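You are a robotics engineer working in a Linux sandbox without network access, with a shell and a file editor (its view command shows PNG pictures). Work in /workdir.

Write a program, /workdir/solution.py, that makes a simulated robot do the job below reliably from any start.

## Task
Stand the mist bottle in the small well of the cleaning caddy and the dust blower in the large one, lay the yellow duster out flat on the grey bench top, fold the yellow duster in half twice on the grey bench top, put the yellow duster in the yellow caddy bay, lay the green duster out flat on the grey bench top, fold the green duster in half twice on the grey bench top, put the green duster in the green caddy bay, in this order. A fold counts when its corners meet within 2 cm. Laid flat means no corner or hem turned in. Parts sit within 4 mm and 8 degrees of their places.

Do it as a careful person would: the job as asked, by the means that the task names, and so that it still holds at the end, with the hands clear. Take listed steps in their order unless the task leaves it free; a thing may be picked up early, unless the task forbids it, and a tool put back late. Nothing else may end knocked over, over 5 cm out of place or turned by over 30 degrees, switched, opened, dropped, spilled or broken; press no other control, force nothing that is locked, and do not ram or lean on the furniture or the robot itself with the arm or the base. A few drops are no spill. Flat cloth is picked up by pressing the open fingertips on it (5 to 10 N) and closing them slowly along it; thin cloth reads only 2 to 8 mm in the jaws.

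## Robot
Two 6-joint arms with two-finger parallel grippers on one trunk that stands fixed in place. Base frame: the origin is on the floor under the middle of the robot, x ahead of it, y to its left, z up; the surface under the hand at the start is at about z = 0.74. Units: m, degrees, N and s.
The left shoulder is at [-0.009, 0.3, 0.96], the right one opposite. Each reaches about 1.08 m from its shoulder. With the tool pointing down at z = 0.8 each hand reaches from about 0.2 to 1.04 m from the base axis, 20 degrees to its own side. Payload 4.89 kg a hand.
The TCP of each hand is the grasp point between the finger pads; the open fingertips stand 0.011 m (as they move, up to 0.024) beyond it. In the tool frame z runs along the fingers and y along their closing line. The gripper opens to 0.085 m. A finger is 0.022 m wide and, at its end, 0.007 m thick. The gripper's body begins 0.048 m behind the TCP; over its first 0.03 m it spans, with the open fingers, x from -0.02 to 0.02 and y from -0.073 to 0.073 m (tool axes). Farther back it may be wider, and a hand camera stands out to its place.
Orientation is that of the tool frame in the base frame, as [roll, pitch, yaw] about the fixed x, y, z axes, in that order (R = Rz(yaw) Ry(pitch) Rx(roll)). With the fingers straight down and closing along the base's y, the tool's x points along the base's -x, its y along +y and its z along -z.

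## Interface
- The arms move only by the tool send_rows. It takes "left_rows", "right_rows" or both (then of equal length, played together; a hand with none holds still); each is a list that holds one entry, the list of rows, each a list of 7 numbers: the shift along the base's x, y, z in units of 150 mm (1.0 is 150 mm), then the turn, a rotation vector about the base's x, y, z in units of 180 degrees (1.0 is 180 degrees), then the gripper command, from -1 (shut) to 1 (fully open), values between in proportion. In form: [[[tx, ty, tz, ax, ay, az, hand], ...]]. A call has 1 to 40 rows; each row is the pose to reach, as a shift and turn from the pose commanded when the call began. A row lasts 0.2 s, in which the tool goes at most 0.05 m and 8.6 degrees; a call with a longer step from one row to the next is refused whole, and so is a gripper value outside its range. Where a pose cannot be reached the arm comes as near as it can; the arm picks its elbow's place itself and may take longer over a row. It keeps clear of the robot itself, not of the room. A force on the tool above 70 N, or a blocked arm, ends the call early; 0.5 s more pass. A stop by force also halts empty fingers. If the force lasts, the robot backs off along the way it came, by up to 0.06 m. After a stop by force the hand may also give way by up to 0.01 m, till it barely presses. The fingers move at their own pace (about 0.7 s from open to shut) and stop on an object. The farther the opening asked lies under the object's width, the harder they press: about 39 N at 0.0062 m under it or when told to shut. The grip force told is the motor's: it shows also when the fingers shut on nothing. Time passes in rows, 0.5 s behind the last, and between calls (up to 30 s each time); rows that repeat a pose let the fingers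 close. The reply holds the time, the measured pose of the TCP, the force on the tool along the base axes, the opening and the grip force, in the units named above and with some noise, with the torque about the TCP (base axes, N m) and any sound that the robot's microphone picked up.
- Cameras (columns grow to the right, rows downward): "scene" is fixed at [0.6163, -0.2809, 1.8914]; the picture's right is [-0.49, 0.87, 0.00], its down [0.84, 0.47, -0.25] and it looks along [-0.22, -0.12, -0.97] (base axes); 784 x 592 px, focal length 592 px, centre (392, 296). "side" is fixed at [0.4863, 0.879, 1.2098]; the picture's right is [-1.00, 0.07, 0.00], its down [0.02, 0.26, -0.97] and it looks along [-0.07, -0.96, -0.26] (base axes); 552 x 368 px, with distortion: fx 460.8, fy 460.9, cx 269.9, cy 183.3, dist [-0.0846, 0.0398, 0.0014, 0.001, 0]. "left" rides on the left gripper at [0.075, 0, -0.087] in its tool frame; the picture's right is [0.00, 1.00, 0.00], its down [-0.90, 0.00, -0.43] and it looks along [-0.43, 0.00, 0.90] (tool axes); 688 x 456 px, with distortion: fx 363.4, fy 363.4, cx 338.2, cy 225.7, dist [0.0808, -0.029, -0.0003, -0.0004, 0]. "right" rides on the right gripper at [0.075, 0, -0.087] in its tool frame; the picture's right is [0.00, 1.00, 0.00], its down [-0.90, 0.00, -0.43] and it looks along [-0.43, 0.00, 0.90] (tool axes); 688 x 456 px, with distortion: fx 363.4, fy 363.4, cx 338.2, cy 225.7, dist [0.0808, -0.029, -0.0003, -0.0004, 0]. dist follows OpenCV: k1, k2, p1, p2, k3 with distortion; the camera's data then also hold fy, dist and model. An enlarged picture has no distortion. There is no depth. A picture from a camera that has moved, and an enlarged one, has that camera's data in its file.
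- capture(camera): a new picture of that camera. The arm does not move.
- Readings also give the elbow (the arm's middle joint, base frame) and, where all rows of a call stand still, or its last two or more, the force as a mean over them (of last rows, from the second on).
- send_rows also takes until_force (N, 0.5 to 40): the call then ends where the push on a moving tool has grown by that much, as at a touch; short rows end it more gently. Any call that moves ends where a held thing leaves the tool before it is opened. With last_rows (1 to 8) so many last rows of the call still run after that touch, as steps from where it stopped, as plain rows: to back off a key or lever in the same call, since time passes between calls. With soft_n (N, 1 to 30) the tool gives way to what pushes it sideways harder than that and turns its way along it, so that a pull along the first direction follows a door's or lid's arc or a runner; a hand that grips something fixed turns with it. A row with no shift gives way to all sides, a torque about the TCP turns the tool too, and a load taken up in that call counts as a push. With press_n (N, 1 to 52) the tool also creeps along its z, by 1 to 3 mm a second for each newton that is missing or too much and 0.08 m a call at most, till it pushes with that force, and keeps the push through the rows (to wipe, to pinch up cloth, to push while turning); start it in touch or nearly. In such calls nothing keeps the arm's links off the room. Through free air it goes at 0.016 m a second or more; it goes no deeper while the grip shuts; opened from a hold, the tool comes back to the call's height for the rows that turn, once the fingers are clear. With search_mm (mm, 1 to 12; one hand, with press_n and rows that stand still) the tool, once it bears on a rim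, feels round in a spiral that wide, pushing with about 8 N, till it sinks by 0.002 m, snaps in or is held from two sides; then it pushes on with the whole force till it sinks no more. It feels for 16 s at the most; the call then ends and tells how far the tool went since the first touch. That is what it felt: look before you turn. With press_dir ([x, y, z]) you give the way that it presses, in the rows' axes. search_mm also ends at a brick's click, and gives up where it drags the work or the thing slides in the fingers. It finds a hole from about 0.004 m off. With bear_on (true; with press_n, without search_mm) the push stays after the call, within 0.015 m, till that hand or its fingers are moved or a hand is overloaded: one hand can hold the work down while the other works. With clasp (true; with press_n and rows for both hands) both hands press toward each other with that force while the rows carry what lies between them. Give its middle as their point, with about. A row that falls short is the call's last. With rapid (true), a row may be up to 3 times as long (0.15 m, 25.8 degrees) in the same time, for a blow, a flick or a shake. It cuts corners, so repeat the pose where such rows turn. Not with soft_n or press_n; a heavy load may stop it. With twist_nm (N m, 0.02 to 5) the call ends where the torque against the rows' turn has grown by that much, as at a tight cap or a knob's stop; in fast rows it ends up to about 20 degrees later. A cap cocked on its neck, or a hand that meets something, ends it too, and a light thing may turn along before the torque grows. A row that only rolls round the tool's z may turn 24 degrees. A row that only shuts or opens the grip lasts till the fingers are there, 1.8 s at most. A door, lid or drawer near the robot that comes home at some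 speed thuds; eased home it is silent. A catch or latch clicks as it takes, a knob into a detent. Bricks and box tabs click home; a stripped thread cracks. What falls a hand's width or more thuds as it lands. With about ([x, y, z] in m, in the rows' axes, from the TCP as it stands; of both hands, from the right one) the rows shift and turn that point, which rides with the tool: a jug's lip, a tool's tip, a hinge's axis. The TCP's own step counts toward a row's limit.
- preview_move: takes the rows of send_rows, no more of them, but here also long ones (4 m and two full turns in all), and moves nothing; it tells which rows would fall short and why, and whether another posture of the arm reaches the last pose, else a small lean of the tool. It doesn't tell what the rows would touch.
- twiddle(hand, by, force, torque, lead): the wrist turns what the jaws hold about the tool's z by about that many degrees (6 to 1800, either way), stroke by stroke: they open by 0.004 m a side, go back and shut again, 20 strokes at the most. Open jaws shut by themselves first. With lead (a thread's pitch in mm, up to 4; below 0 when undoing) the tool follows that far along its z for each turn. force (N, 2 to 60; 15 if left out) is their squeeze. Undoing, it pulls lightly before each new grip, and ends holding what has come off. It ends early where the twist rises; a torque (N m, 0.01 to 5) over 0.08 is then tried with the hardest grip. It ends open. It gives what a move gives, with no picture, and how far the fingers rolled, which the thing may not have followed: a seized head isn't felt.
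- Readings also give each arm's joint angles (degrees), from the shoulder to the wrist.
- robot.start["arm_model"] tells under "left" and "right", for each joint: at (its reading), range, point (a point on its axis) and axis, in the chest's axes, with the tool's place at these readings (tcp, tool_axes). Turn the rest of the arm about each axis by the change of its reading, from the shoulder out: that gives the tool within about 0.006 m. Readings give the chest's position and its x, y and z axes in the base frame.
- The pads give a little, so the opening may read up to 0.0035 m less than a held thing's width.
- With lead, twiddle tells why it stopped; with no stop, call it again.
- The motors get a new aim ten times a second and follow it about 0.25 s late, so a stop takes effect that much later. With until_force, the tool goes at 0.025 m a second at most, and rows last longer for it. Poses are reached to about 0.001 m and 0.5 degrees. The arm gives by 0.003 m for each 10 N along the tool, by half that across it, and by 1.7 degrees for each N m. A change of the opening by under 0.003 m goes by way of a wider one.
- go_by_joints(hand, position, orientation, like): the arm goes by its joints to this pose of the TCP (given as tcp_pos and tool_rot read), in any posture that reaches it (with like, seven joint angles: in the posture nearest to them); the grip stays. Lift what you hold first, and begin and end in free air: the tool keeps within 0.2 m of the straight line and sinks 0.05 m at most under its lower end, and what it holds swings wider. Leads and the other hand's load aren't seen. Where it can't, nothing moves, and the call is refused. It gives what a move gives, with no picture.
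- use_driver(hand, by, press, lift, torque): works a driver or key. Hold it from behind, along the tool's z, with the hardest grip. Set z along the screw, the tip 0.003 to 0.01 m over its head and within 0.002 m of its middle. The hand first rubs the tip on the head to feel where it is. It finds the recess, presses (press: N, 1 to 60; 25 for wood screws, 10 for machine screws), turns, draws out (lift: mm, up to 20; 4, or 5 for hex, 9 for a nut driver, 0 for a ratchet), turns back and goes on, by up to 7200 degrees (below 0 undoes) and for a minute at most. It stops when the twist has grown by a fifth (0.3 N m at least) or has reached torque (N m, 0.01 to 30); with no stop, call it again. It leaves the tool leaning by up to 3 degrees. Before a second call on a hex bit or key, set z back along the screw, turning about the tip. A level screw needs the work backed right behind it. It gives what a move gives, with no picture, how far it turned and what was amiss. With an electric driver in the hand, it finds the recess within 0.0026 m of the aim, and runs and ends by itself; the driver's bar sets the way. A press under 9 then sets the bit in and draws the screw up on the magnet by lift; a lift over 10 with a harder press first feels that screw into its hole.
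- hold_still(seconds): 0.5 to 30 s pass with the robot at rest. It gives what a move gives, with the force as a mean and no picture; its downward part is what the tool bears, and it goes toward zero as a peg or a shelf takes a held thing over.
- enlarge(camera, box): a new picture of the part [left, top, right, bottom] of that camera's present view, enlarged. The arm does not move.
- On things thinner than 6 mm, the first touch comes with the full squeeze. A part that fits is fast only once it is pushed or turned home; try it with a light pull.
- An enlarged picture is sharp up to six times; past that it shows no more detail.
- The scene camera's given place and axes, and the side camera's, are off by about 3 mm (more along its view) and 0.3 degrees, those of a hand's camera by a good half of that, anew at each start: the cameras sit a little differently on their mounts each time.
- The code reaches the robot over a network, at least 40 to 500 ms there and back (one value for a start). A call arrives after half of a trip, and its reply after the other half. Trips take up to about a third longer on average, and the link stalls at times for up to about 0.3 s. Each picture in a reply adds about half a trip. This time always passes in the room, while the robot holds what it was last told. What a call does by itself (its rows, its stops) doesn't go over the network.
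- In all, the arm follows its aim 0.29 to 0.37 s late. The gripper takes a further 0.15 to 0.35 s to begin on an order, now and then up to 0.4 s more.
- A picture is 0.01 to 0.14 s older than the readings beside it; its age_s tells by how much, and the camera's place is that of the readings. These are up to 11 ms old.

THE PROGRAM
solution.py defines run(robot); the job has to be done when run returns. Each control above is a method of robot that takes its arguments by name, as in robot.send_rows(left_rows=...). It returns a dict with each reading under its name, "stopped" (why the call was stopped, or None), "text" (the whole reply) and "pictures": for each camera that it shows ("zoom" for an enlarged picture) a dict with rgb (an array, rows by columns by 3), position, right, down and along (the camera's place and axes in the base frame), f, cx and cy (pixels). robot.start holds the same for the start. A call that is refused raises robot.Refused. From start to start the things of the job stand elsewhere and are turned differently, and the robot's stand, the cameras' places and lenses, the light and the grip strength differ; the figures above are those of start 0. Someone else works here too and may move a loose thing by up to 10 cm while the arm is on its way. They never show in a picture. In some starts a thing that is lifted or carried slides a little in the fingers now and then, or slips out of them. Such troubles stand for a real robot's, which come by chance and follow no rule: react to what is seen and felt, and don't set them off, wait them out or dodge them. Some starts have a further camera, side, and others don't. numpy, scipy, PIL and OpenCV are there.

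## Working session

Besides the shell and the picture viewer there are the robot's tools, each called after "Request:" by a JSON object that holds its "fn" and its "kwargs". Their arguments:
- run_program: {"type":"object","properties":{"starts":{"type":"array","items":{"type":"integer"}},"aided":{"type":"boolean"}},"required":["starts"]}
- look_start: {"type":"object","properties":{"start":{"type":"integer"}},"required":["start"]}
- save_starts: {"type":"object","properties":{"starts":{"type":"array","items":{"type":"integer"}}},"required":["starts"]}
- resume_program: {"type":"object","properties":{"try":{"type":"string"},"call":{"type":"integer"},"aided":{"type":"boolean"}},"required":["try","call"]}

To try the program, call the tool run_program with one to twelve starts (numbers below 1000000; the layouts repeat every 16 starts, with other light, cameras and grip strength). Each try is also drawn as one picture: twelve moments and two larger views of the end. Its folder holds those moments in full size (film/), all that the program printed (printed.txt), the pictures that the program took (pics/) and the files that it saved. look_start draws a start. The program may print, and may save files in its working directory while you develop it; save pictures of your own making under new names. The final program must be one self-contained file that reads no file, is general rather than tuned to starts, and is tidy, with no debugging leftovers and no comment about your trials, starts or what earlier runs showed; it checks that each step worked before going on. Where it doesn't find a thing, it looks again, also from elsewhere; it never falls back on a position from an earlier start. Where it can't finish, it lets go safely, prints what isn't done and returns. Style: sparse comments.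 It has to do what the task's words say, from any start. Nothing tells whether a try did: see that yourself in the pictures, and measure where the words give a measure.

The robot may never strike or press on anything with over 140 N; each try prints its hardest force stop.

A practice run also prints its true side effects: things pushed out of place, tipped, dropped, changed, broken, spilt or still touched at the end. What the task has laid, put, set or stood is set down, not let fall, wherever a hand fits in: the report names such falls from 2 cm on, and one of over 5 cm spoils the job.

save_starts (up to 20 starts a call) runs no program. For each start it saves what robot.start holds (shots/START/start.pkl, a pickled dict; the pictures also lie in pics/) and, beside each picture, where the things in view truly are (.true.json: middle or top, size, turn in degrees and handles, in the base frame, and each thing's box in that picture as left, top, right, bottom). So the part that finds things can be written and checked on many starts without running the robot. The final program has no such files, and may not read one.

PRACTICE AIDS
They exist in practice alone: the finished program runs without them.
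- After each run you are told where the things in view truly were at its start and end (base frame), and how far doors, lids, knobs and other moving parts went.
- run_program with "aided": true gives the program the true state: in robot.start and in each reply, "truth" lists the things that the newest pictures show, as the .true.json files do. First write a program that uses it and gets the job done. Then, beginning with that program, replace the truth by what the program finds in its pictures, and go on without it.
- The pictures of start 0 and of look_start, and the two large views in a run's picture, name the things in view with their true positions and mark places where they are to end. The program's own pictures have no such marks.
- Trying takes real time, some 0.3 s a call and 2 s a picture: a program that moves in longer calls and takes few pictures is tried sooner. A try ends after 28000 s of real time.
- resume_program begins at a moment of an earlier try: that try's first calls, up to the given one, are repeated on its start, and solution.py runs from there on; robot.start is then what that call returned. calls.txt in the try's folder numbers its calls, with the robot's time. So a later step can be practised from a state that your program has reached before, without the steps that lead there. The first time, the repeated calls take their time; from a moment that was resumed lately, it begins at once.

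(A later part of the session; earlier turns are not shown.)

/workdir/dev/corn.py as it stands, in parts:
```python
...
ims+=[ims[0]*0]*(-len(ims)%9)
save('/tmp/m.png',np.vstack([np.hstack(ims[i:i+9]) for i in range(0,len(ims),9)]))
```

```bash
cd /workdir; python3 dev/story.py 025; ls runs/025_start24*/ | grep -E '^(F|G|E)' | head -80; cat dev/story.py
```

```text
240 [522|1807|c247] STEPyellow [01:0.20] T [02:0.40] 7+ [03:0.62] 17- [04:0.83] d d [05:0.82] d d [06:0.93] brush [07:0.90] d [08:0.94] cannot d [09:0.95] d [10:0.97] tilt20 FOLD1 [11:0.52 g31] FOLD2 C2.8/8.3 E-33,-41,-28,-14b0.36 E-41,-39,-27,-14b0.32 E-45,-41,-23,-14b0.32 [12:0.30] [13:0.30] l M(stopped in row 4 (left) [14:0.28] T [15:0.44] 22+ [16:0.45] l 23+ [17:0.54] 18+ [18:0.56] M(the cloth is not in) CRASH
241 [515|1858|c208] STEPyellow [01:0.20] T [02:0.32] 17- [03:0.32] l 15+ [04:0.58] 15- [05:0.84] 21+ [06:0.96] tilt20 FOLD1 [07:0.50 g2] FOLD2 C3.7/5.8 E-26,-7,-5,-10b0.32 E-30,-7,-1,-15b0.31 E-34,-13,-2,-17b0.33 [08:0.26] [09:0.26] l M(the cloth is not in) [10:0.27] T [11:0.46] 22+ M(the cloth is not in) T [12:0.29] 20+ [13:0.26] l T M(stopped in row 22 (lef) [14:0.34] T [15:0.45] 30- CRASH
242 [574|1961|c262] STEPyellow [01:0.20] T [02:0.49] 18- [03:0.75] 19- [04:0.83] d d [05:0.97] cannot brush [06:0.90] brush [07:0.91] FLIP 21+ [08:0.70] 20+ [09:0.99] d [10:1.00] tilt20 FOLD1 [11:0.49 g8] FOLD2 C3.6/2.6 E-33,-10,-14,8b0.42 E-32,-2,-21,16b0.43 E-27,-4,-20,15b0.41 [12:0.26] [13:0.26] l T [14:0.48] 14- [15:0.70] 16- [16:0.80] 20+ [17:0.96] tilt20 FOLD1 [18:0.50 g9] tilt25 FOLDM C2.8/3.2 [19:0.25 g15]
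243 [528|1814|c225] STEPyellow [01:0.20] T [02:0.19] l 17+ [03:0.67] 20- [04:0.98] d [05:1.00] tilt20 FOLD1 [06:0.48 g2] FOLD2 C3.0/3.8 E-24,4,-18,26b0.36 E-26,5,-19,27b0.30 E-29,4,-27,26b0.31 [07:0.25] STOW [08:0.27] BAY43/0 [09:0.27] T [10:0.31] 9- [11:0.45] 18- [12:0.93] d d [13:0.93] brush [14:0.85] brush [15:0.93] FLIP 20+ CRASH
244 [486|1676|c209] STEPyellow [01:0.21] T [02:0.39] 9- [03:0.62] 15+ [04:0.69] M(stopped in row 11 (lef) T [05:0.49] 16- [06:0.74] 20- [07:0.92] d d [08:1.00] tilt20 FOLD1 [09:0.50 g4] tilt25 FOLDM C2.4/3.8 [10:0.28 g12] [11:0.28] l T [12:0.74] 20- [13:0.97] d [14:1.01] tilt20 FOLD1 [15:0.49 g0] FOLD2 M(the cloth is not in)
245 [414|1445|c188] STEPyellow [01:0.20] M(the cloth is not in) [02:0.21] T [03:0.25] 20- [04:0.27] l 23- M(the cloth is not in) T [05:0.52] 22- [06:0.69] 19- [07:0.77] 21- [08:0.85] 21- M(stopped in row 3 (righ) [09:0.87] d [10:0.92] d [11:0.86] d cannot [12:0.86] 22+ [13:0.97] M(the fold is out of) [14:0.97] M(the fold is out of) [15:0.97] M(the fold is out of)
246 [478|1696|c213] STEPyellow [01:0.20] T [02:0.33] M(the cloth is not in) [03:0.32] 21+ [04:0.30] l T [05:0.34] 18+ [06:0.45] 12- [07:0.48] l 14- [08:0.77] 19- [09:0.93] cannot d cannot [10:0.96] cannot cannot d [11:0.95] cannot d [12:0.98] tilt20 FOLD1 [13:0.51 g14] FOLD2 C3.4/3.2 E8,28,-13,45b0.34 E0,28,-22,44b0.33 E-3,28,-24,43b0.31 [14:0.27] STOW [15:0.14] BAY1000/0
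247 [562|1784|c248] STEPyellow [01:0.21] T [02:0.40] M(the cloth is not in) [03:0.36] 27+ [04:0.33] l 16- [05:0.84] d d [06:0.95] d [07:0.95] cannot cannot cannot d d [08:0.99] cannot d [09:0.96] cannot d d [10:0.98] cannot cannot d cannot [11:0.99] 21- [12:1.00] tilt20 FOLD1 [13:0.50 g2] FOLD2 C4.0/9.5 E-34,-6,-8,-8b0.34 E-25,0,-10,-4b0.35 E-27,3,-14,-1b0.37 [14:0.28] [15:0.28] l M(the cloth is not in) [16:0.28] T [17:0.46] 21+ [18:0.49] l M(the cloth is not in) [19:0.48] T CRASH
248 [487|1477|c214] STEPyellow [01:0.21] T [02:0.41] 21+ [03:0.47] 19- [04:0.68] 18+ [05:0.62] 17- [06:0.69] 20- [07:0.91] d [08:0.88] cannot brush [09:0.87] d d [10:0.97] M(the fold is out of) [11:0.97] d [12:0.87] cannot d [13:0.97] cannot d [14:0.98] M(the fold is out of) [15:0.98] M(the fold is out of) [16:0.98] M(the fold is out of) [17:0.98] M(the fold is out of) [18:0.98] M(the fold is out of) [19:0.98] M(the fold is out of) [20:0.97] d [21:0.95] d [22:0.99] M(the fold is out of)
249 [458|1620|c188] STEPyellow [01:0.20] T [02:0.25] l 32- M(the cloth is not in) T [03:0.32] 31- [04:0.29] l M(the cloth is not in) [05:0.27] 18+ [06:0.40] 28- [07:0.41] l 18+ [08:0.71] 22- [09:0.96] brush TIGHT [10:0.86] d TIGHT [11:0.95] d d [12:0.96] tilt20 FOLD1 [13:0.50 g16] tilt25 FOLDM C4.0/3.2 [14:0.26 g28]
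250 [439|1486|c192] STEPyellow [01:0.20] M(out of reach left [0.5) [02:0.20] M(out of reach left [0.5) [03:0.20] M(the cloth is not in) [04:0.20] T [05:0.16] 11+ [06:0.35] 22- [07:0.76] 21- [08:0.88] d cannot [09:0.93] cannot cannot cannot 21+ [10:1.00] cannot cannot cannot 21+ [11:0.98] cannot d [12:1.00] tilt20 FOLD1 [13:0.50 g3] FOLD2 C4.5/2.7 E-19,3,-5,0b0.32 [14:0.26]
251 [588|1841|c253] STEPyellow [01:0.20] T [02:0.42] 20- [03:0.69] 16- [04:0.82] d d [05:0.81] brush [06:0.64] 16+ [07:0.84] d d [08:0.86] d d [09:0.87] d d [10:0.87] d d [11:0.87] d d [12:0.87] d d [13:0.87] 20+ [14:0.89] d d [15:0.97] tilt20 FOLD1 [16:0.49 g3] FOLD2 C4.2/2.8 E0,22,-17,29b0.33 E1,27,-22,34b0.35 E2,29,-22,34b0.31 [17:0.27]
E11_314.png
E11_322.png
E11_330.png
F12.pkl
F12.png
E07_273.png
E07_282.png
E07_290.png
F08.pkl
F08.png
E11_334.png
E11_342.png
E11_350.png
F12.pkl
F12.png
F19.pkl
F19.png
E06_226.png
E06_235.png
E06_243.png
F07.pkl
F07.png
G08.pkl
G08.png
F10.pkl
F10.png
E13_400.png
E13_409.png
E13_417.png
F14.pkl
F14.png
G15.pkl
G15.png
E13_389.png
E13_398.png
E13_406.png
F14.pkl
F14.png
F14.pkl
F14.png
import sys,glob,re
run=sys.argv[1]
for d in sorted(glob.glob(f'/workdir/runs/{run}_start*'),key=lambda d:int(re.findall(r'\d+',d)[-1])):
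    if len(sys.argv)>2 and d.split('start')[-1] not in sys.argv[2].split(','): continue
    out=[]
    for l in open(d+'/log.txt'):
        w=l.split()
        if len(w)<2 or l[0]!='[': continue
        last=w[0]
        if w[1]=='look': 
            g=min(map(float,w[-2:])) if 'gaps' in w else 1
            if out and out[-1].startswith(('FOLD1','C')) and g<1: g=float(w[-2 if out[-1]=='FOLD1' else -1]); out.append(f"[{w[2][1:]}:{float(w[5]):.2f} g{g*1000:.0f}]")
            else: out.append(f"[{w[2][1:]}:{float(w[5]):.2f}]")
        elif w[1]=='taut': out.append(f"{float(w[2])*100:.0f}{'+' if w[8]=='True' else '-'}")
        elif w[1]=='kind' and w[2]!='A': out[-1]+=w[2]
        elif w[1]=='LIGHT': out.append('l')
        elif w[1]=='ENDSEEN': out.append('E'+w[2].replace('[','').replace(']','')[:0]+','.join(str(round(float(x))) for x in re.findall(r'-?[\d.]+',w[2]))+f'b{float(w[3]):.2f}')
        elif w[1]=='drawn': out.append('d')
        elif w[1] in('brush','bare','FLIP','STOW'): out.append(w[1])
        elif w[1]=='CURE': out.append(f'cure{w[2]}{float(w[4]):.0f}')
        elif w[1]=='TRY': out.append(f'v{w[2]}:{float(w[4])*1000:.1f}')
        elif w[1]=='CATCH': out.append(f'C{float(w[2])*1000:.1f}/{float(w[3])*1000:.1f}')
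        elif w[1]=='INBAY': out.append(f'BAY{float(w[2])*1000:.0f}/{float(w[3])*1e4:.0f}')
        elif w[1] in('END','REDO','searched','shift'): out.append(w[1]+(w[2] if w[1]=='END' else ''))
        elif w[1]=='plan': out.append('p')
        elif w[1]=='in': out.append('i')
        elif w[1]=='MISHAP': out.append('M('+' '.join(w[2:7])[:22]+')')
        elif w[1] in('tilt','TRIAL','AGAIN','TIGHT','CRASH','cannot','trail','FOLD','STEP'): out.append(w[1]+(w[2] if w[1] in('tilt','STEP','FOLD') else ''))
    print(d.split('start')[-1],last,' '.join(out).replace('trail','T'))
```

```bash
cd /workdir; cat > /tmp/mF.py <<'E'
import sys,glob,cv2,numpy as np
run,pat,cols,w=sys.argv[1],sys.argv[2],int(sys.argv[3]),int(sys.argv[4])
ims=[]
for f in sorted(glob.glob(f'/workdir/runs/{run}_start*/{pat}')):
    im=cv2.imread(f); h=int(im.shape[0]*w/im.shape[1]); im=cv2.resize(im,(w,h),interpolation=cv2.INTER_AREA)
    cv2.putText(im,f.split('start')[1],(4,18),0,0.55,(0,0,255),2); ims.append(im)
H=max(i.shape[0] for i in ims)
ims=[np.pad(i,((0,H-i.shape[0]),(0,0),(0,0))) for i in ims]
while len(ims)%cols: ims.append(np.zeros_like(ims[0]))
cv2.imwrite('/tmp/m.png',np.vstack([np.hstack(ims[i:i+cols]) for i in range(0,len(ims),cols)]))
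E
python3 /tmp/mF.py 025 'F*.png' 4 480; cp /tmp/m.png /tmp/mF.png; python3 /tmp/mF.py 025 'E*.png' 9 200; cp /tmp/m.png /tmp/mE.png
```

```text
(no output)
```

View /tmp/mF.png

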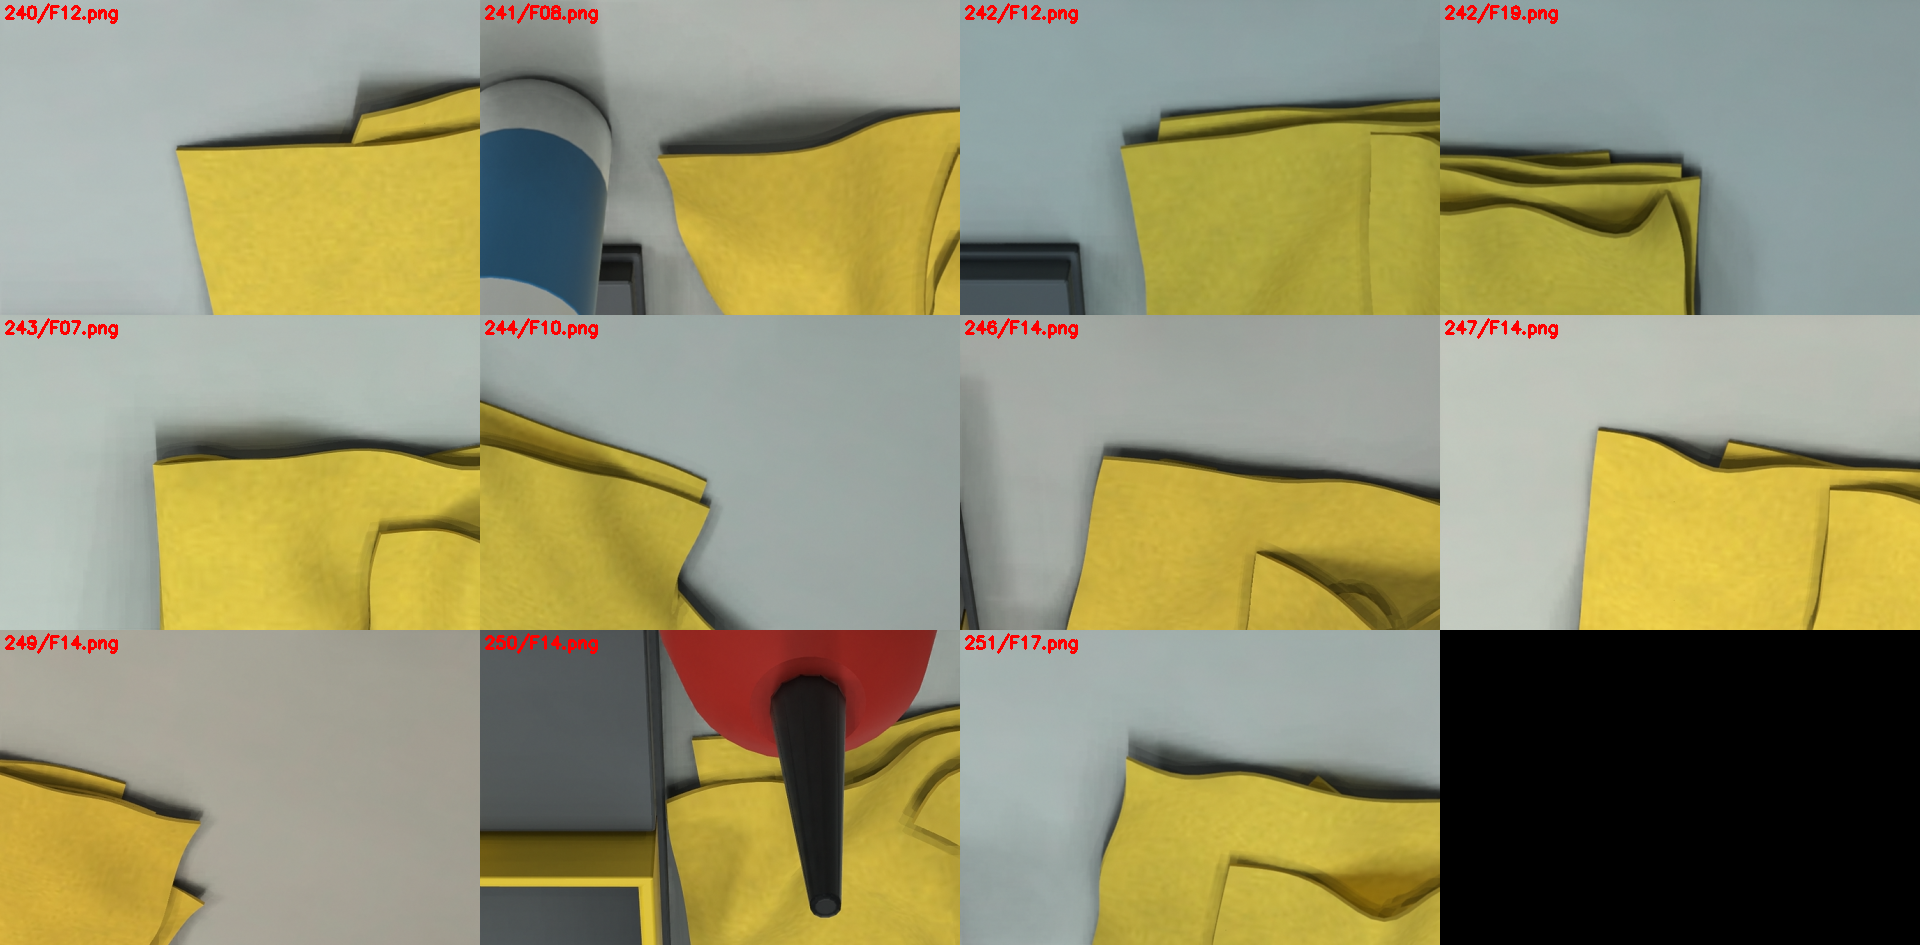

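View /tmp/mE.png

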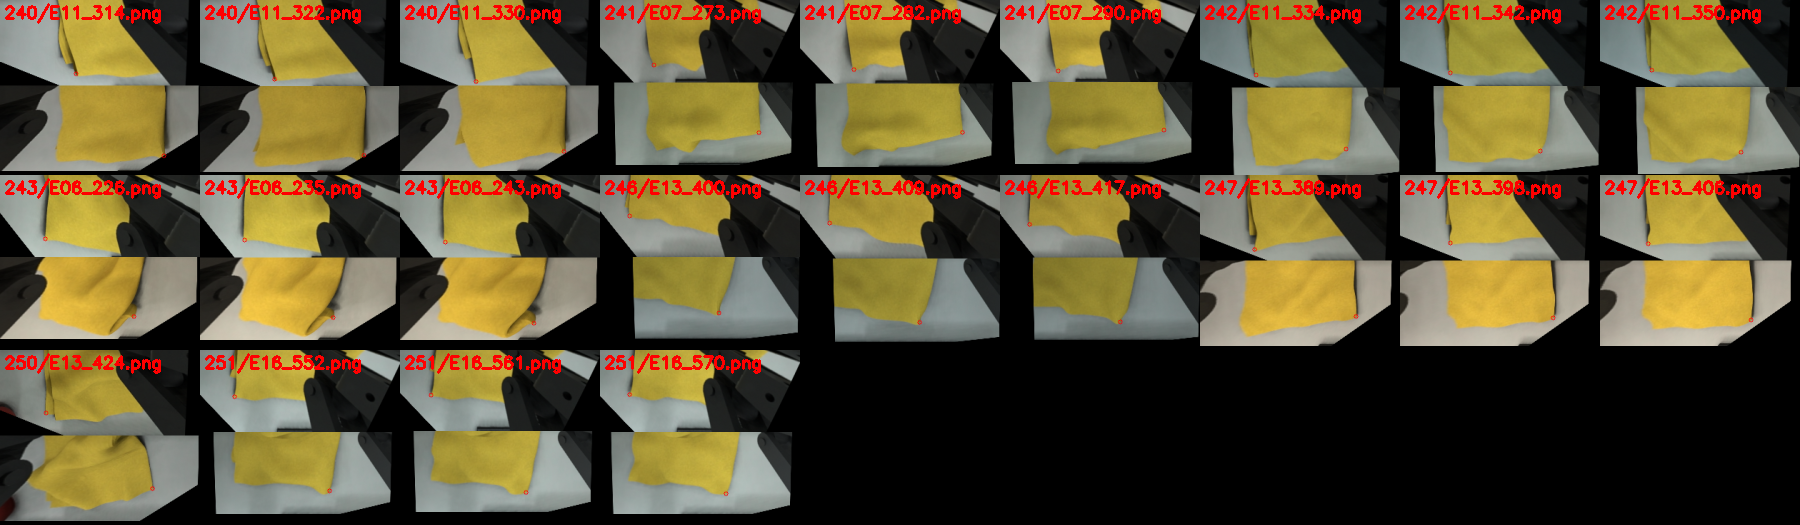

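```bash
cd /workdir; cat dev/pick.py; cat /tmp/t12.py; sed -n 278,484p dev/cloth.py
```

```text
import sys,cv2,numpy as np
# pick.py run cols width start:L ...   (picture over height map, cropped to the cloth)
run,cols,w=sys.argv[1],int(sys.argv[2]),int(sys.argv[3]); ims=[]; both='rgb' not in sys.argv
for x in sys.argv[4:]:
    if ':' not in x: continue
    s,ls=x.split(':')
    for l in ls.split(','):
        im=cv2.imread(f'/workdir/runs/{run}_start{s}/L{int(l):02d}.png'); W=im.shape[1]//2
        ys,xs=np.nonzero(im[:,W:].max(2)); m=(int((xs.min()+xs.max())/2),int((ys.min()+ys.max())/2)); n=int(max(np.ptp(xs),np.ptp(ys)))+40
        a,b=[cv2.resize(cv2.getRectSubPix(np.ascontiguousarray(x),(n,n),m),(w,w),interpolation=cv2.INTER_AREA) for x in (im[:,:W],im[:,W:])]
        cv2.putText(a,f'{s}:{l}',(4,w-5),0,0.5,(255,255,255),1); ims.append(np.vstack([a,b]) if both else a)
ims+=[ims[0]*0]*(-len(ims)%cols)
cv2.imwrite('/tmp/m.png',np.vstack([np.hstack(ims[i:i+cols]) for i in range(0,len(ims),cols)]))
import sys,os,pickle; sys.path.insert(0,'/workdir/dev'); os.chdir('/tmp')
from cloth import *
def V(run,s,l):
    d=pickle.load(open(f'/workdir/runs/{run}_start{s}/L{int(l):02d}.pkl','rb'))
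    return Duster(Relief(Picture(d[0]),Picture(d[1]),d[2],d[3],0.07,np.zeros(d[2].shape,bool)))
if __name__=='__main__':
  ims=[]
  for x in sys.argv[2:]:
    run,s,ls=x.split(':')
    for l in ls.split(','):
        v=V(run,s,l); strip=v.share>0.38; S,D=v.measured(SKEW if strip else way(180)); g=v.strip_gap() if strip else v.stack_gap()
        n=420 if strip else 270; im=cv2.getRectSubPix(np.ascontiguousarray(v.relief.rgb),(n,n),tuple(map(float,v.relief.grid.cell(v.middle+(v.middle-v.relief.eye)*XY*0.02)))); im=cv2.resize(im,(270,270))
        for i,t in enumerate([f'{s}:{l} g{g*1000:.0f} d{D.max()*1000:.0f} s{np.ptp(S[D>0.7*D.max()])*1000:.0f}',f'a{v.share:.3f} t{v.top*1000:.0f}']): cv2.putText(im,t,(3,14+248*i),0,0.5,(255,0,0),1)
        cv2.line(im,(240,265),(240+int(0.02/0.0008*270/n),265),(255,0,0),2); ims.append(im)
  c=int(sys.argv[1]); ims+=[ims[0]*0]*(-len(ims)%c); save('/tmp/m.png',np.vstack([np.hstack(ims[i:i+c]) for i in range(0,len(ims),c)]))
        pickle.dump((first.data, second.data, grid, colour, self.caddy), open(self.name + '.pkl', 'wb')); save(self.name + '.png', draw(relief))  #D
        if relief.mask.sum() * grid.res ** 2 < 0.003:
            self.astray = True
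            raise Mishap('the duster is out of sight')
        v = Duster(relief)
        log('look', self.name, hand, 'area', v.share, 'sides', v.sides, 'top', v.top, 'wavy', v.wavy, 'blunt', v.blunt, 'keen', v.keen.round(), 'gaps', v.strip_gap(), v.stack_gap())  #D
        return v

    def walls(self, colour, eye, grid):
        """Where the walls of a bay show in a raster of the bench."""
        mask = np.zeros(grid.shape, np.uint8)
        for wall in frame(self.bay(colour), BAY, heading(self.caddy.R[:, 0]), RIM, 0.004):
            points = cuboid(wall, FLOOR)
            cells = grid.cell(points + (points - eye) * points[:, 2:] / (eye[2] - TOP - points[:, 2:]))
            cv2.fillConvexPoly(mask, cv2.convexHull(cells.round().astype(np.int32)), 1)
        return cv2.dilate(mask, disc(2)) > 0

    def watch_caddy(self):
        """Find the caddy anew from right above it."""
        self.travel({'right': [(at(self.caddy.p + vec(-0.04, -0.03, 0), 1.135), down(), 1.0)], 'left': self.rest('left')}, hold=2)
        self.check_caddy([self.a.see('right').balanced()])

    def look(self, colour):
        return self.survey(colour, (self.near - 0.03, self.mid - 0.29), (self.wall + 0.02, self.mid + 0.29))

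    def mark(self, v, text, plan=None):  #D
        marks = [('l', v.xy[k], v.xy[k] - v.inward[k] * 0.004, (0, 255, 0)) for k in range(0, v.n, 3) if v.thick[k] < 0.007]  #D
        marks += [('t', v.xy[i], f'{q:.1f}') for i, q in v.corners.items() if q > 0.1]  #D
        marks += [('l', s.middle - s.inner * 0.02, s.middle + s.inner * 0.02, (255, 0, 255) if h == 'left' else (0, 255, 255)) for h, s in (plan or {}).items()]  #D
        save(self.name + '.png', draw(v.relief, marks + [('T', v.relief.grid.high - vec(0.035, 0.02), text)]))  #D

    def fetch(self, colour, opening, force):
        """Find a duster, take it by an outlying part, away from the other one, and trail it on the strip."""
        self.take_stock()
        place = self.heaps[colour]
        if place is None:
            raise Mishap('the duster is out of sight')
        v = self.survey(colour, place[:2] - 0.17, place[:2] + 0.17, 0.09)
        grid = v.relief.grid
        other = coloured(v.relief.rgb, 'green' if colour == 'yellow' else 'yellow').astype(np.uint8)
        apart = (ndimage.distance_transform_edt(cv2.morphologyEx(other, cv2.MORPH_OPEN, disc(4)) == 0) * grid.res
                 if other.sum() > 500 else np.ones(grid.shape))
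        spots = []
        for i, depth in itertools.product(range(0, v.n, 8), (0.03, 0.05)):
            u = v.inward[i]
            p = v.xy[i] + u * depth
            off = 1 - v.relief.covers(p + np.outer(np.linspace(-0.6, 0.6, 9), u * opening)).mean()
            crowded = max(0, 0.08 - v.relief.seen(apart, v.relief.behind(p[None]))[0])
            spots.append(Spot(p, u, 3 * off + 25 * crowded - 8 * norm(p - v.middle) + 0.2 * self.chance.random(), 0))
        spots.sort(key=lambda spot: spot.cost)
        for _, plan in itertools.chain.from_iterable(self.plans([spots[i:i + 30]], opening, TOP + 0.012) for i in range(0, len(spots), 30)):
            (hand, stance), = plan.items()
            z = TOP + max(0.012, v.relief.at(stance.middle[None])[0] - 0.02)
            if self.route(self.above(plan, opening, z))[0] > 0:
                self.mark(v, 'fetch', plan)  #D
                self.pinch(plan, opening, z, force)
                self.carry({hand: self.held(hand, at(stance.middle, TOP + 0.47), stance.R)}, speed=0.15, hold=2)
                log('lifted', state(self.a, hand))  #D
                self.astray = False
                return self.trail(hand, opening, -SIDE[hand], 0.47)
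        raise Mishap('no hold within reach')

    def trail(self, hand, opening, s, height=0.32):
        """Hang what one hand holds and draw it out along the strip, toward the left or (s < 0) the right."""
        a = self.a
        R, here = a.rot(hand), self.tips(hand)
        x = self.near + 0.16
        top = vec(x, self.mid - 0.27 * s, TOP + max(0.37, height - 0.04))
        half = SIDE[hand] * (stretch(hand, a.pos(hand), R)[1] - stretch(hand, a.pos(hand), down())[1]) / 2
        apex = here + (top - here) * vec(1, 1, 0) * min(0.4, 0.1 / norm((top - here)[:2]))
        log('trail', hand, s)  #D
        self.carry(*[{hand: self.held(hand, q, S)} for q, S in (
            (at(here, max(here[2], TOP + 0.07)), R), (at(apex, TOP + height), down(half)), (top, down()),
            (vec(x, self.mid + 0.07 * s, TOP + 0.05), down()), (vec(x, self.mid + 0.18 * s, FELT + 0.004), down()))])
        if abs(a.rot(hand)[2, 1]) < 0.04:
            self.unpinch({hand: vec(0, -s, 0)}, opening)
        else:
            a.move({hand: [(None, None, jaw(opening))]})

    def abreast(self, plan, centre, d, spin, rest=0):
        """Poses that hold the pinches d apart across the bench, once turned by spin less rest."""
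        return {h: self.held(h, centre + way(90 - rest) * SIDE[h] * d / 2, turn(UP, spin - rest) @ s.R) for h, s in plan.items()}

    def lifting(self, plan, opening):
        """The turn, the distance between the pinches and the steps that hang the cloth between both hands."""
        left, right = (at(plan[h].middle + plan[h].inner * opening / 2, FELT) for h in SIDE)
        spin, d, centre = wrap(90 - heading(left - right)), norm(left - right), (left + right) / 2
        top = vec(self.near + 0.1, self.mid, TOP + 0.33)
        steps = [self.abreast(plan, centre + UP * 0.04, d, spin, spin)]
        steps += [self.abreast(plan, centre + (top - centre) * vec(f, f, min(1, 1.5 * f)), d, spin, spin * (1 - f))
                  for f in (0.25, 0.5, 0.75, 1)]
        return spin, top, steps

    def choose(self, v, opening, widest):
        """The best two-handed hold that the arms can take and lift: (plan, whether it is laid away from the robot)."""
        best = None
        options = [(promise + 0.12 * self.chance.random(), i, j) for promise, i, j in v.pairs(widest)]
        for promise, i, j in sorted(options, reverse=True)[:6]:
            if best and promise < best[0]:
                break
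            out, tried = cross(unit(v.xy[j] - v.xy[i]), UP), 0
            for cost, plan in self.plans([v.spots(i, opening), v.spots(j, opening)], opening):
                spin = wrap(90 - heading(plan['left'].middle - plan['right'].middle))
                if abs(spin) > 115 or not all(-150 < 20 + SIDE[h] * (wrap(s.yaw) + spin) < 160 for h, s in plan.items()):
                    continue
                away = (turn(UP, spin) @ out)[0] > 0
                worth = promise - 0.15 * cost - abs(spin) / 1500
                tried += 1
                if tried > 12:
                    break
                if best and worth < best[0]:
                    continue
                steps = self.lifting(plan, opening)[2]
                if (self.clearance({h: [s[h] for s in steps] for h in SIDE}, steps[0]) > 0
                        and self.route(self.above(plan, opening))[0] > 0):
                    best = worth, plan, away
            log('option', promise, v.xy[i][:2], v.xy[j][:2], tried, best and best[0])  #D
        return best and best[1:]

    def spread(self, plan, away, opening, flip):
        """Hang what both hands hold, draw it taut, swing it out and lay it down with the held side leading."""
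        a = self.a
        spin, top, steps = self.lifting(plan, opening)
        self.carry(*steps, speed=0.2)
        if (a.force('right') - a.force('left'))[1] < 4:
            a.move({h: [pose] for h, pose in self.abreast(plan, top, 0.38, spin).items()}, speed=0.025, until_force=2.5)
        d, pull = norm(self.tips('left') - self.tips('right')), (a.force('right') - a.force('left'))[1] / 2
        log('taut', d, 'pull', pull, 'spin', spin, 'away', away, a.width('left'), a.width('right'))  #D
        self.check(SIDE)
        d -= 0.003 + max(pull, 0) * 0.001
        inner = {h: turn(UP, spin) @ s.inner for h, s in plan.items()}
        foot = 0.022 + opening * max(abs(u[0]) for u in inner.values())
        if away != flip:
            ahead, start, back, end = 1, self.near + 0.23, self.near - 0.01, self.wall - 0.025 - foot
        else:
            ahead, start, back, end = -1, self.near + 0.05, self.wall - 0.06, self.near + 0.012 + foot
        while self.room.gap(np.vstack([body(h, p, R) for h, (p, R, _) in self.abreast(plan, vec(back, self.mid, TOP + 0.28), d, spin).items()])) < 0.01 and back > self.near:
            back -= 0.005
        steps = [self.abreast(plan, vec(x, self.mid, TOP + z), d, spin)
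                 for x, z in ((start, 0.31), (back, 0.285), (end - 0.03 * ahead, 0.04), (end + 0.008 * ahead, 0.03), (end, 0.012))]
        level = {h: self.level(h, vec(end, self.mid + SIDE[h] * (d / 2 - 0.006), FELT + 0.003), s.yaw + spin, s.lean) for h, s in plan.items()}
        opened = {h: (p - inner[h] * (opening / 2 + 0.006), R, jaw(opening)) for h, (p, R, _) in level.items()}
        neat = (not flip and max(abs(R[2, 1]) for _, R, _ in level.values()) < 0.04
                and self.clearance({h: [level[h], opened[h]] for h in SIDE}, steps[-2]) > 0)
        self.carry(steps[0], speed=0.15)
        self.carry(*steps[1:4], speed=0.55, rapid=True)
        self.carry(level if neat else steps[4], speed=0.08)
        log('laid', neat, state(a, 'left'), state(a, 'right'))  #D
        if neat:
            self.unpinch(inner, opening, 0.006)
        else:
            a.move({h: [(None, None, jaw(0.025))] for h in SIDE})
        return d

    def shake_out(self, v, widest, flip, opening, force):
        """Spread the cloth from two holds no wider apart than given, or else trail it from one; tell the width."""
        choice = self.choose(v, opening, widest)
        if choice:
            self.mark(v, 'spread', choice[0])  #D
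            self.pinch(choice[0], opening, force=force)
            return self.spread(*choice, opening, flip)
        holds = v.holds()
        for i in sorted(holds, key=lambda i: -holds[i] - 3 * norm(v.xy[i] - v.middle) - 0.3 * self.chance.random()):
            for _, plan in itertools.islice(self.plans([v.spots(i, opening)], opening), 6):
                (hand, stance), = plan.items()
                if self.route(self.above(plan, opening))[0] > 0:
                    self.mark(v, 'trail', plan)  #D
                    self.pinch(plan, opening, force=force)
                    self.trail(hand, opening, -np.sign(stance.R[:, 1] @ stance.inner))
                    return 0.0
        raise Mishap('no hold within reach')

    def stroke(self, v, places, slides, force):
        """Press shut fingertips on one or two places and slide them, or hold fast with no slide; tell whether the arms could."""
        a = self.a
        spots = [[Spot(p, way(heading(u) + x), 0.1 * (x != 0)) for x in (0, 45, -45, 90)] for p, u in zip(places, slides)]
        for _, plan in itertools.islice(self.plans(spots, 0.0), 20):
            above = self.above(plan, 0.0)
            slide = {h: slides[int(norm(s.middle - places[0]) > 1e-6)] for h, s in plan.items()}
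            start = {h: (*above[h][-1][:2], SHUT) for h in SIDE}
            if self.clearance({h: [(start[h][0] + slide[h] - UP * 0.005,)] for h in plan}, start) > 0 and self.route(above)[0] > 0:
                self.mark(v, 'stroke', plan)  #D
                self.travel(above)
                moving = [h for h in plan if slide[h].any()]
                for h in set(plan) - set(moving):
                    self.press([h], 3 * force, press_dir=[0, 0, -1], bear_on=True)
                self.press(moving, force, press_dir=[0, 0, -1])
                a.move({h: [(a.pos(h) + slide[h],)] for h in moving}, speed=0.025, press_n=force, press_dir=[0, 0, -1])
                log('drawn' if len(moving) == 2 else 'brush' if len(plan) == 2 else 'bare', slides, *[state(a, h) for h in plan])  #D
                a.move({h: [(a.pos(h) + UP * 0.025,)] for h in plan})
                return True
        log('cannot draw')  #D
        return False

    def draw_out(self, v, pair):
        """Slide two corners to where those of a flat duster would lie."""
        ends = np.array([v.tips[k] + unit(v.square.mean(0) - v.square[k]) * (0.016 if v.keen[k] > KEEN else 0.035) for k in pair])
        apart = unit(ends[1] - ends[0])
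        slides = v.square[pair,] - v.tips[pair,]
        slides += np.outer((-0.5, 0.5), apart) * (v.slack(*pair) + 0.006) - np.outer(slides @ apart, apart)
        x = (v.tips[pair,] + slides)[:, 0]
        slides[:, 0] += max(0, self.near + 0.02 - x.min()) - max(0, x.max() - self.wall + 0.03)
        return self.stroke(v, ends, slides, 4)

    def smooth(self, v):
        for first in sorted(itertools.combinations(range(4), 2), key=lambda pair: -v.slack(*pair))[:3]:
            if self.draw_out(v, first):
```

```bash
cd /workdir; python3 dev/pick.py 025 6 320 240:11,12 241:7,8 242:11,12 243:6,7 246:13,14 247:13,14 250:13,14 251:16,17 242:18,19 244:9,10 249:13,14 243:8 246:15 rgb; grep -h -E 'FOLD 2|CATCH|landed|unpinched|ENDSEEN' runs/025_start24{0,1,2,3}/log.txt | cut -c1-260 | tail -50
```

```text
[118|399|c51] unpinched right [0.6782, -0.1067, 0.7635] [179.9, 7.8, 133.9] F[0.2, 0.1, 2.8] w=0.0509 ff=0.8
[246|775|c115] landed right [0.9077, -0.0923, 0.7657] [-179.9, 0.2, -142.2] F[-0.03, -0.16, 2.42] w=0.0025 ff=33.8
[246|775|c115] landed left [0.9074, 0.0937, 0.7671] [179.9, 0.0, 131.6] F[0.33, -0.21, 2.01] w=0.0027 ff=33.7
[248|784|c116] unpinched right [0.9261, -0.1161, 0.7623] [-179.9, 0.1, -142.1] F[-0.4, 2.0, 4.3] w=0.0499 ff=0.1
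[248|784|c116] unpinched left [0.9299, 0.1135, 0.7628] [179.9, 0.1, 131.6] F[-0.3, -0.4, 2.1] w=0.0494 ff=0.3
[312|978|c143] FOLD 2 {left:(-73.3 0) right:(-73.3 -32)} 0 14
[325|1028|c147] CATCH 0.0036 0.0026
[334|1090|c152] ENDSEEN [[-32.649,-10.054],[-13.649,8.054]] 0.4202 left [0.8036, 0.0583, 0.8217] [179.9, 0.0, 90.1] F[-0.35, -2.04, 0.07] w=0.0036 ff=33.7 right [0.7986, -0.0699, 0.8215] [180.0, -32.3, 90.1] F[-0.1, 2.12, -0.38] w=0.0026 ff=33.9
[342|1141|c156] ENDSEEN [[-31.549,-2.054],[-20.549,16.054]] 0.4305 left [0.8017, 0.0595, 0.823] [179.9, 0.0, 90.1] F[-0.65, -1.53, -0.02] w=0.0036 ff=33.9 right [0.8021, -0.0688, 0.8196] [179.8, -31.9, 90.2] F[0.02, 1.91, -0.37] w=0.0026 ff=33.8
[350|1190|c160] ENDSEEN [[-26.708,-4.054],[-19.708,15.054]] 0.413 left [0.8025, 0.0571, 0.8243] [179.8, -0.1, 90.2] F[-0.29, -2.89, 0.21] w=0.0036 ff=33.6 right [0.8009, -0.0724, 0.8183] [179.7, -32.1, 89.8] F[0.0, 2.78, 0.05] w=0.0026 ff=33.3
[355|1217|c163] landed left [0.7542, 0.0587, 0.7709] [179.8, -0.2, 90.2] F[0.25, -0.34, 1.71] w=0.0036 ff=33.7
[355|1217|c163] landed right [0.7548, -0.0681, 0.7696] [-179.8, -32.2, 90.1] F[-0.63, -0.07, 4.85] w=0.0026 ff=33.7
[357|1229|c164] unpinched left [0.7254, 0.0587, 0.7664] [179.7, -0.1, 89.9] F[1.0, 0.4, 2.1] w=0.0507 ff=0.4
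[357|1229|c164] unpinched right [0.7266, -0.0647, 0.7652] [179.5, -32.0, 90.5] F[1.2, -0.3, 4.5] w=0.0509 ff=0.8
[393|1337|c180] landed left [0.791, 0.1792, 0.7662] [179.9, 0.2, 179.7] F[-0.26, -0.15, 3.4] w=0.0019 ff=34.1
[395|1345|c181] unpinched left [0.7908, 0.195, 0.765] [179.9, 0.2, 180.0] F[-0.4, -1.8, 4.3] w=0.032 ff=0.1
[426|1452|c197] landed left [0.682, 0.0644, 0.7679] [179.9, 8.0, 159.7] F[-0.5, 0.52, 4.01] w=0.0032 ff=34.0
[426|1452|c197] landed right [0.6843, -0.0629, 0.7669] [180.0, 0.4, 158.5] F[0.12, 0.05, 3.32] w=0.0027 ff=33.8
[428|1461|c198] unpinched left [0.693, 0.093, 0.764] [179.8, 8.0, 159.7] F[-0.5, -0.2, 3.7] w=0.05 ff=0.8
[428|1461|c198] unpinched right [0.6724, -0.0913, 0.763] [-179.9, 0.2, 158.5] F[0.2, 0.3, 2.3] w=0.0505 ff=0.1
[459|1572|c214] landed left [0.7081, 0.0729, 0.7701] [179.9, -7.9, -126.8] F[-0.48, -0.27, 2.69] w=0.0023 ff=7.6
[459|1572|c214] landed right [0.7066, -0.0698, 0.7666] [-179.7, 0.1, 162.7] F[-0.61, -0.35, 3.79] w=0.0033 ff=33.9
[461|1581|c215] unpinched left [0.6834, 0.0915, 0.7662] [-179.9, -7.9, -126.8] F[-0.1, -0.4, 0.6] w=0.0498 ff=0.2
[461|1581|c215] unpinched right [0.6975, -0.0999, 0.7633] [-179.8, 0.2, 162.6] F[-0.2, 0.2, 3.2] w=0.0497 ff=0.2
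[493|1677|c230] landed right [0.9102, -0.0925, 0.7663] [-179.8, 3.6, -153.1] F[0.21, 0.33, 2.67] w=0.0021 ff=34.4
[493|1677|c230] landed left [0.9096, 0.0918, 0.766] [179.6, 4.0, 140.1] F[-0.78, 0.41, 3.97] w=0.0026 ff=34.0
[495|1686|c231] unpinched right [0.9246, -0.1195, 0.7628] [-179.9, 3.7, -153.0] F[0.6, 0.2, 4.0] w=0.0501 ff=1.1
[495|1686|c231] unpinched left [0.9296, 0.1151, 0.7627] [179.8, 3.9, 140.1] F[0.0, -0.3, 3.3] w=0.0498 ff=0.9
[556|1874|c252] CATCH 0.0028 0.0032
[130|472|c51] landed left [0.7492, 0.0388, 0.7674] [180.0, 24.0, -124.6] F[-0.34, -0.62, 3.33] w=0.0023 ff=28.5
[130|472|c51] landed right [0.7568, -0.1426, 0.7675] [-179.9, 7.8, -35.9] F[-0.43, -0.04, 3.86] w=0.0017 ff=29.0
[133|481|c52] unpinched left [0.7247, 0.0576, 0.7647] [-180.0, 24.0, -124.7] F[-0.9, -1.0, 1.7] w=0.0508 ff=0.7
[133|481|c52] unpinched right [0.7377, -0.1672, 0.7637] [179.8, 8.0, -35.9] F[1.4, 1.7, 2.2] w=0.0497 ff=0.1
[203|672|c80] FOLD 2 {left:(-98.5 8) right:(106.5 16)} 25 14
[217|727|c84] CATCH 0.003 0.0038
[226|791|c89] ENDSEEN [[-24.411,3.651],[-18.411,26.349]] 0.3613 left [0.8454, -0.0087, 0.8237] [179.6, 8.3, 64.6] F[1.49, -9.38, -0.29] w=0.003 ff=29.2 right [0.8487, -0.115, 0.8236] [-179.9, 15.9, -89.9] F[-1.68, 9.55, -0.34] w=0.0038 ff=28.6
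[235|850|c93] ENDSEEN [[-25.909,4.651],[-18.909,27.349]] 0.2952 left [0.8459, -0.0074, 0.8246] [179.7, 8.2, 65.0] F[1.78, -11.95, 0.09] w=0.003 ff=28.9 right [0.8497, -0.1147, 0.8254] [179.9, 16.0, -90.1] F[-2.06, 11.86, -0.5] w=0.0038 ff=28.8
[243|912|c97] ENDSEEN [[-28.624,3.651],[-26.624,26.349]] 0.308 left [0.8464, -0.0076, 0.8234] [-179.5, 7.8, 65.3] F[1.25, -9.91, -0.61] w=0.003 ff=28.3 right [0.8483, -0.1142, 0.8221] [180.0, 15.8, -90.2] F[-1.46, 10.17, 0.25] w=0.0038 ff=28.7
[248|944|c100] landed left [0.8009, -0.008, 0.7711] [179.6, 8.0, 64.8] F[1.07, -8.08, 3.31] w=0.003 ff=28.5
[248|944|c100] landed right [0.8044, -0.1141, 0.7697] [-179.9, 15.8, -89.9] F[-1.62, 6.73, 4.26] w=0.0038 ff=28.8
[250|959|c101] unpinched left [0.7747, 0.0063, 0.7656] [179.7, 7.8, 64.9] F[0.7, -0.1, 1.5] w=0.0509 ff=0.2
[250|959|c101] unpinched right [0.7757, -0.1153, 0.7639] [-179.7, 15.6, -89.9] F[0.2, -0.2, 2.4] w=0.0505 ff=1.0
[389|1436|c159] landed left [0.7605, -0.0136, 0.7693] [-179.7, 8.0, -145.1] F[-0.03, 0.49, 3.2] w=0.0023 ff=29.1
[389|1436|c159] landed right [0.7621, -0.0922, 0.7667] [-179.8, 32.1, -93.3] F[-0.38, -0.66, 3.6] w=0.0023 ff=28.9
[392|1445|c160] unpinched left [0.7434, 0.0123, 0.765] [-179.8, 7.7, -145.1] F[0.0, 0.8, 0.8] w=0.0503 ff=0.1
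[392|1445|c160] unpinched right [0.7306, -0.0887, 0.7637] [-179.9, 31.9, -93.5] F[0.4, -1.4, 2.1] w=0.0505 ff=0.1
[428|1568|c176] landed left [0.7573, 0.0359, 0.7673] [-179.9, 16.0, 54.5] F[-0.37, 0.08, 3.29] w=0.0023 ff=28.8
[428|1568|c176] landed right [0.7567, -0.1263, 0.7658] [180.0, -0.3, 156.7] F[-0.8, -0.28, 3.97] w=0.0026 ff=28.3
[430|1576|c177] unpinched left [0.7316, 0.0523, 0.7628] [179.8, 16.0, 54.5] F[2.1, -1.5, 3.6] w=0.0507 ff=0.3
[430|1576|c177] unpinched right [0.7443, -0.1541, 0.7624] [-179.8, 0.0, 156.8] F[0.5, 0.6, 3.1] w=0.0501 ff=0.3
```

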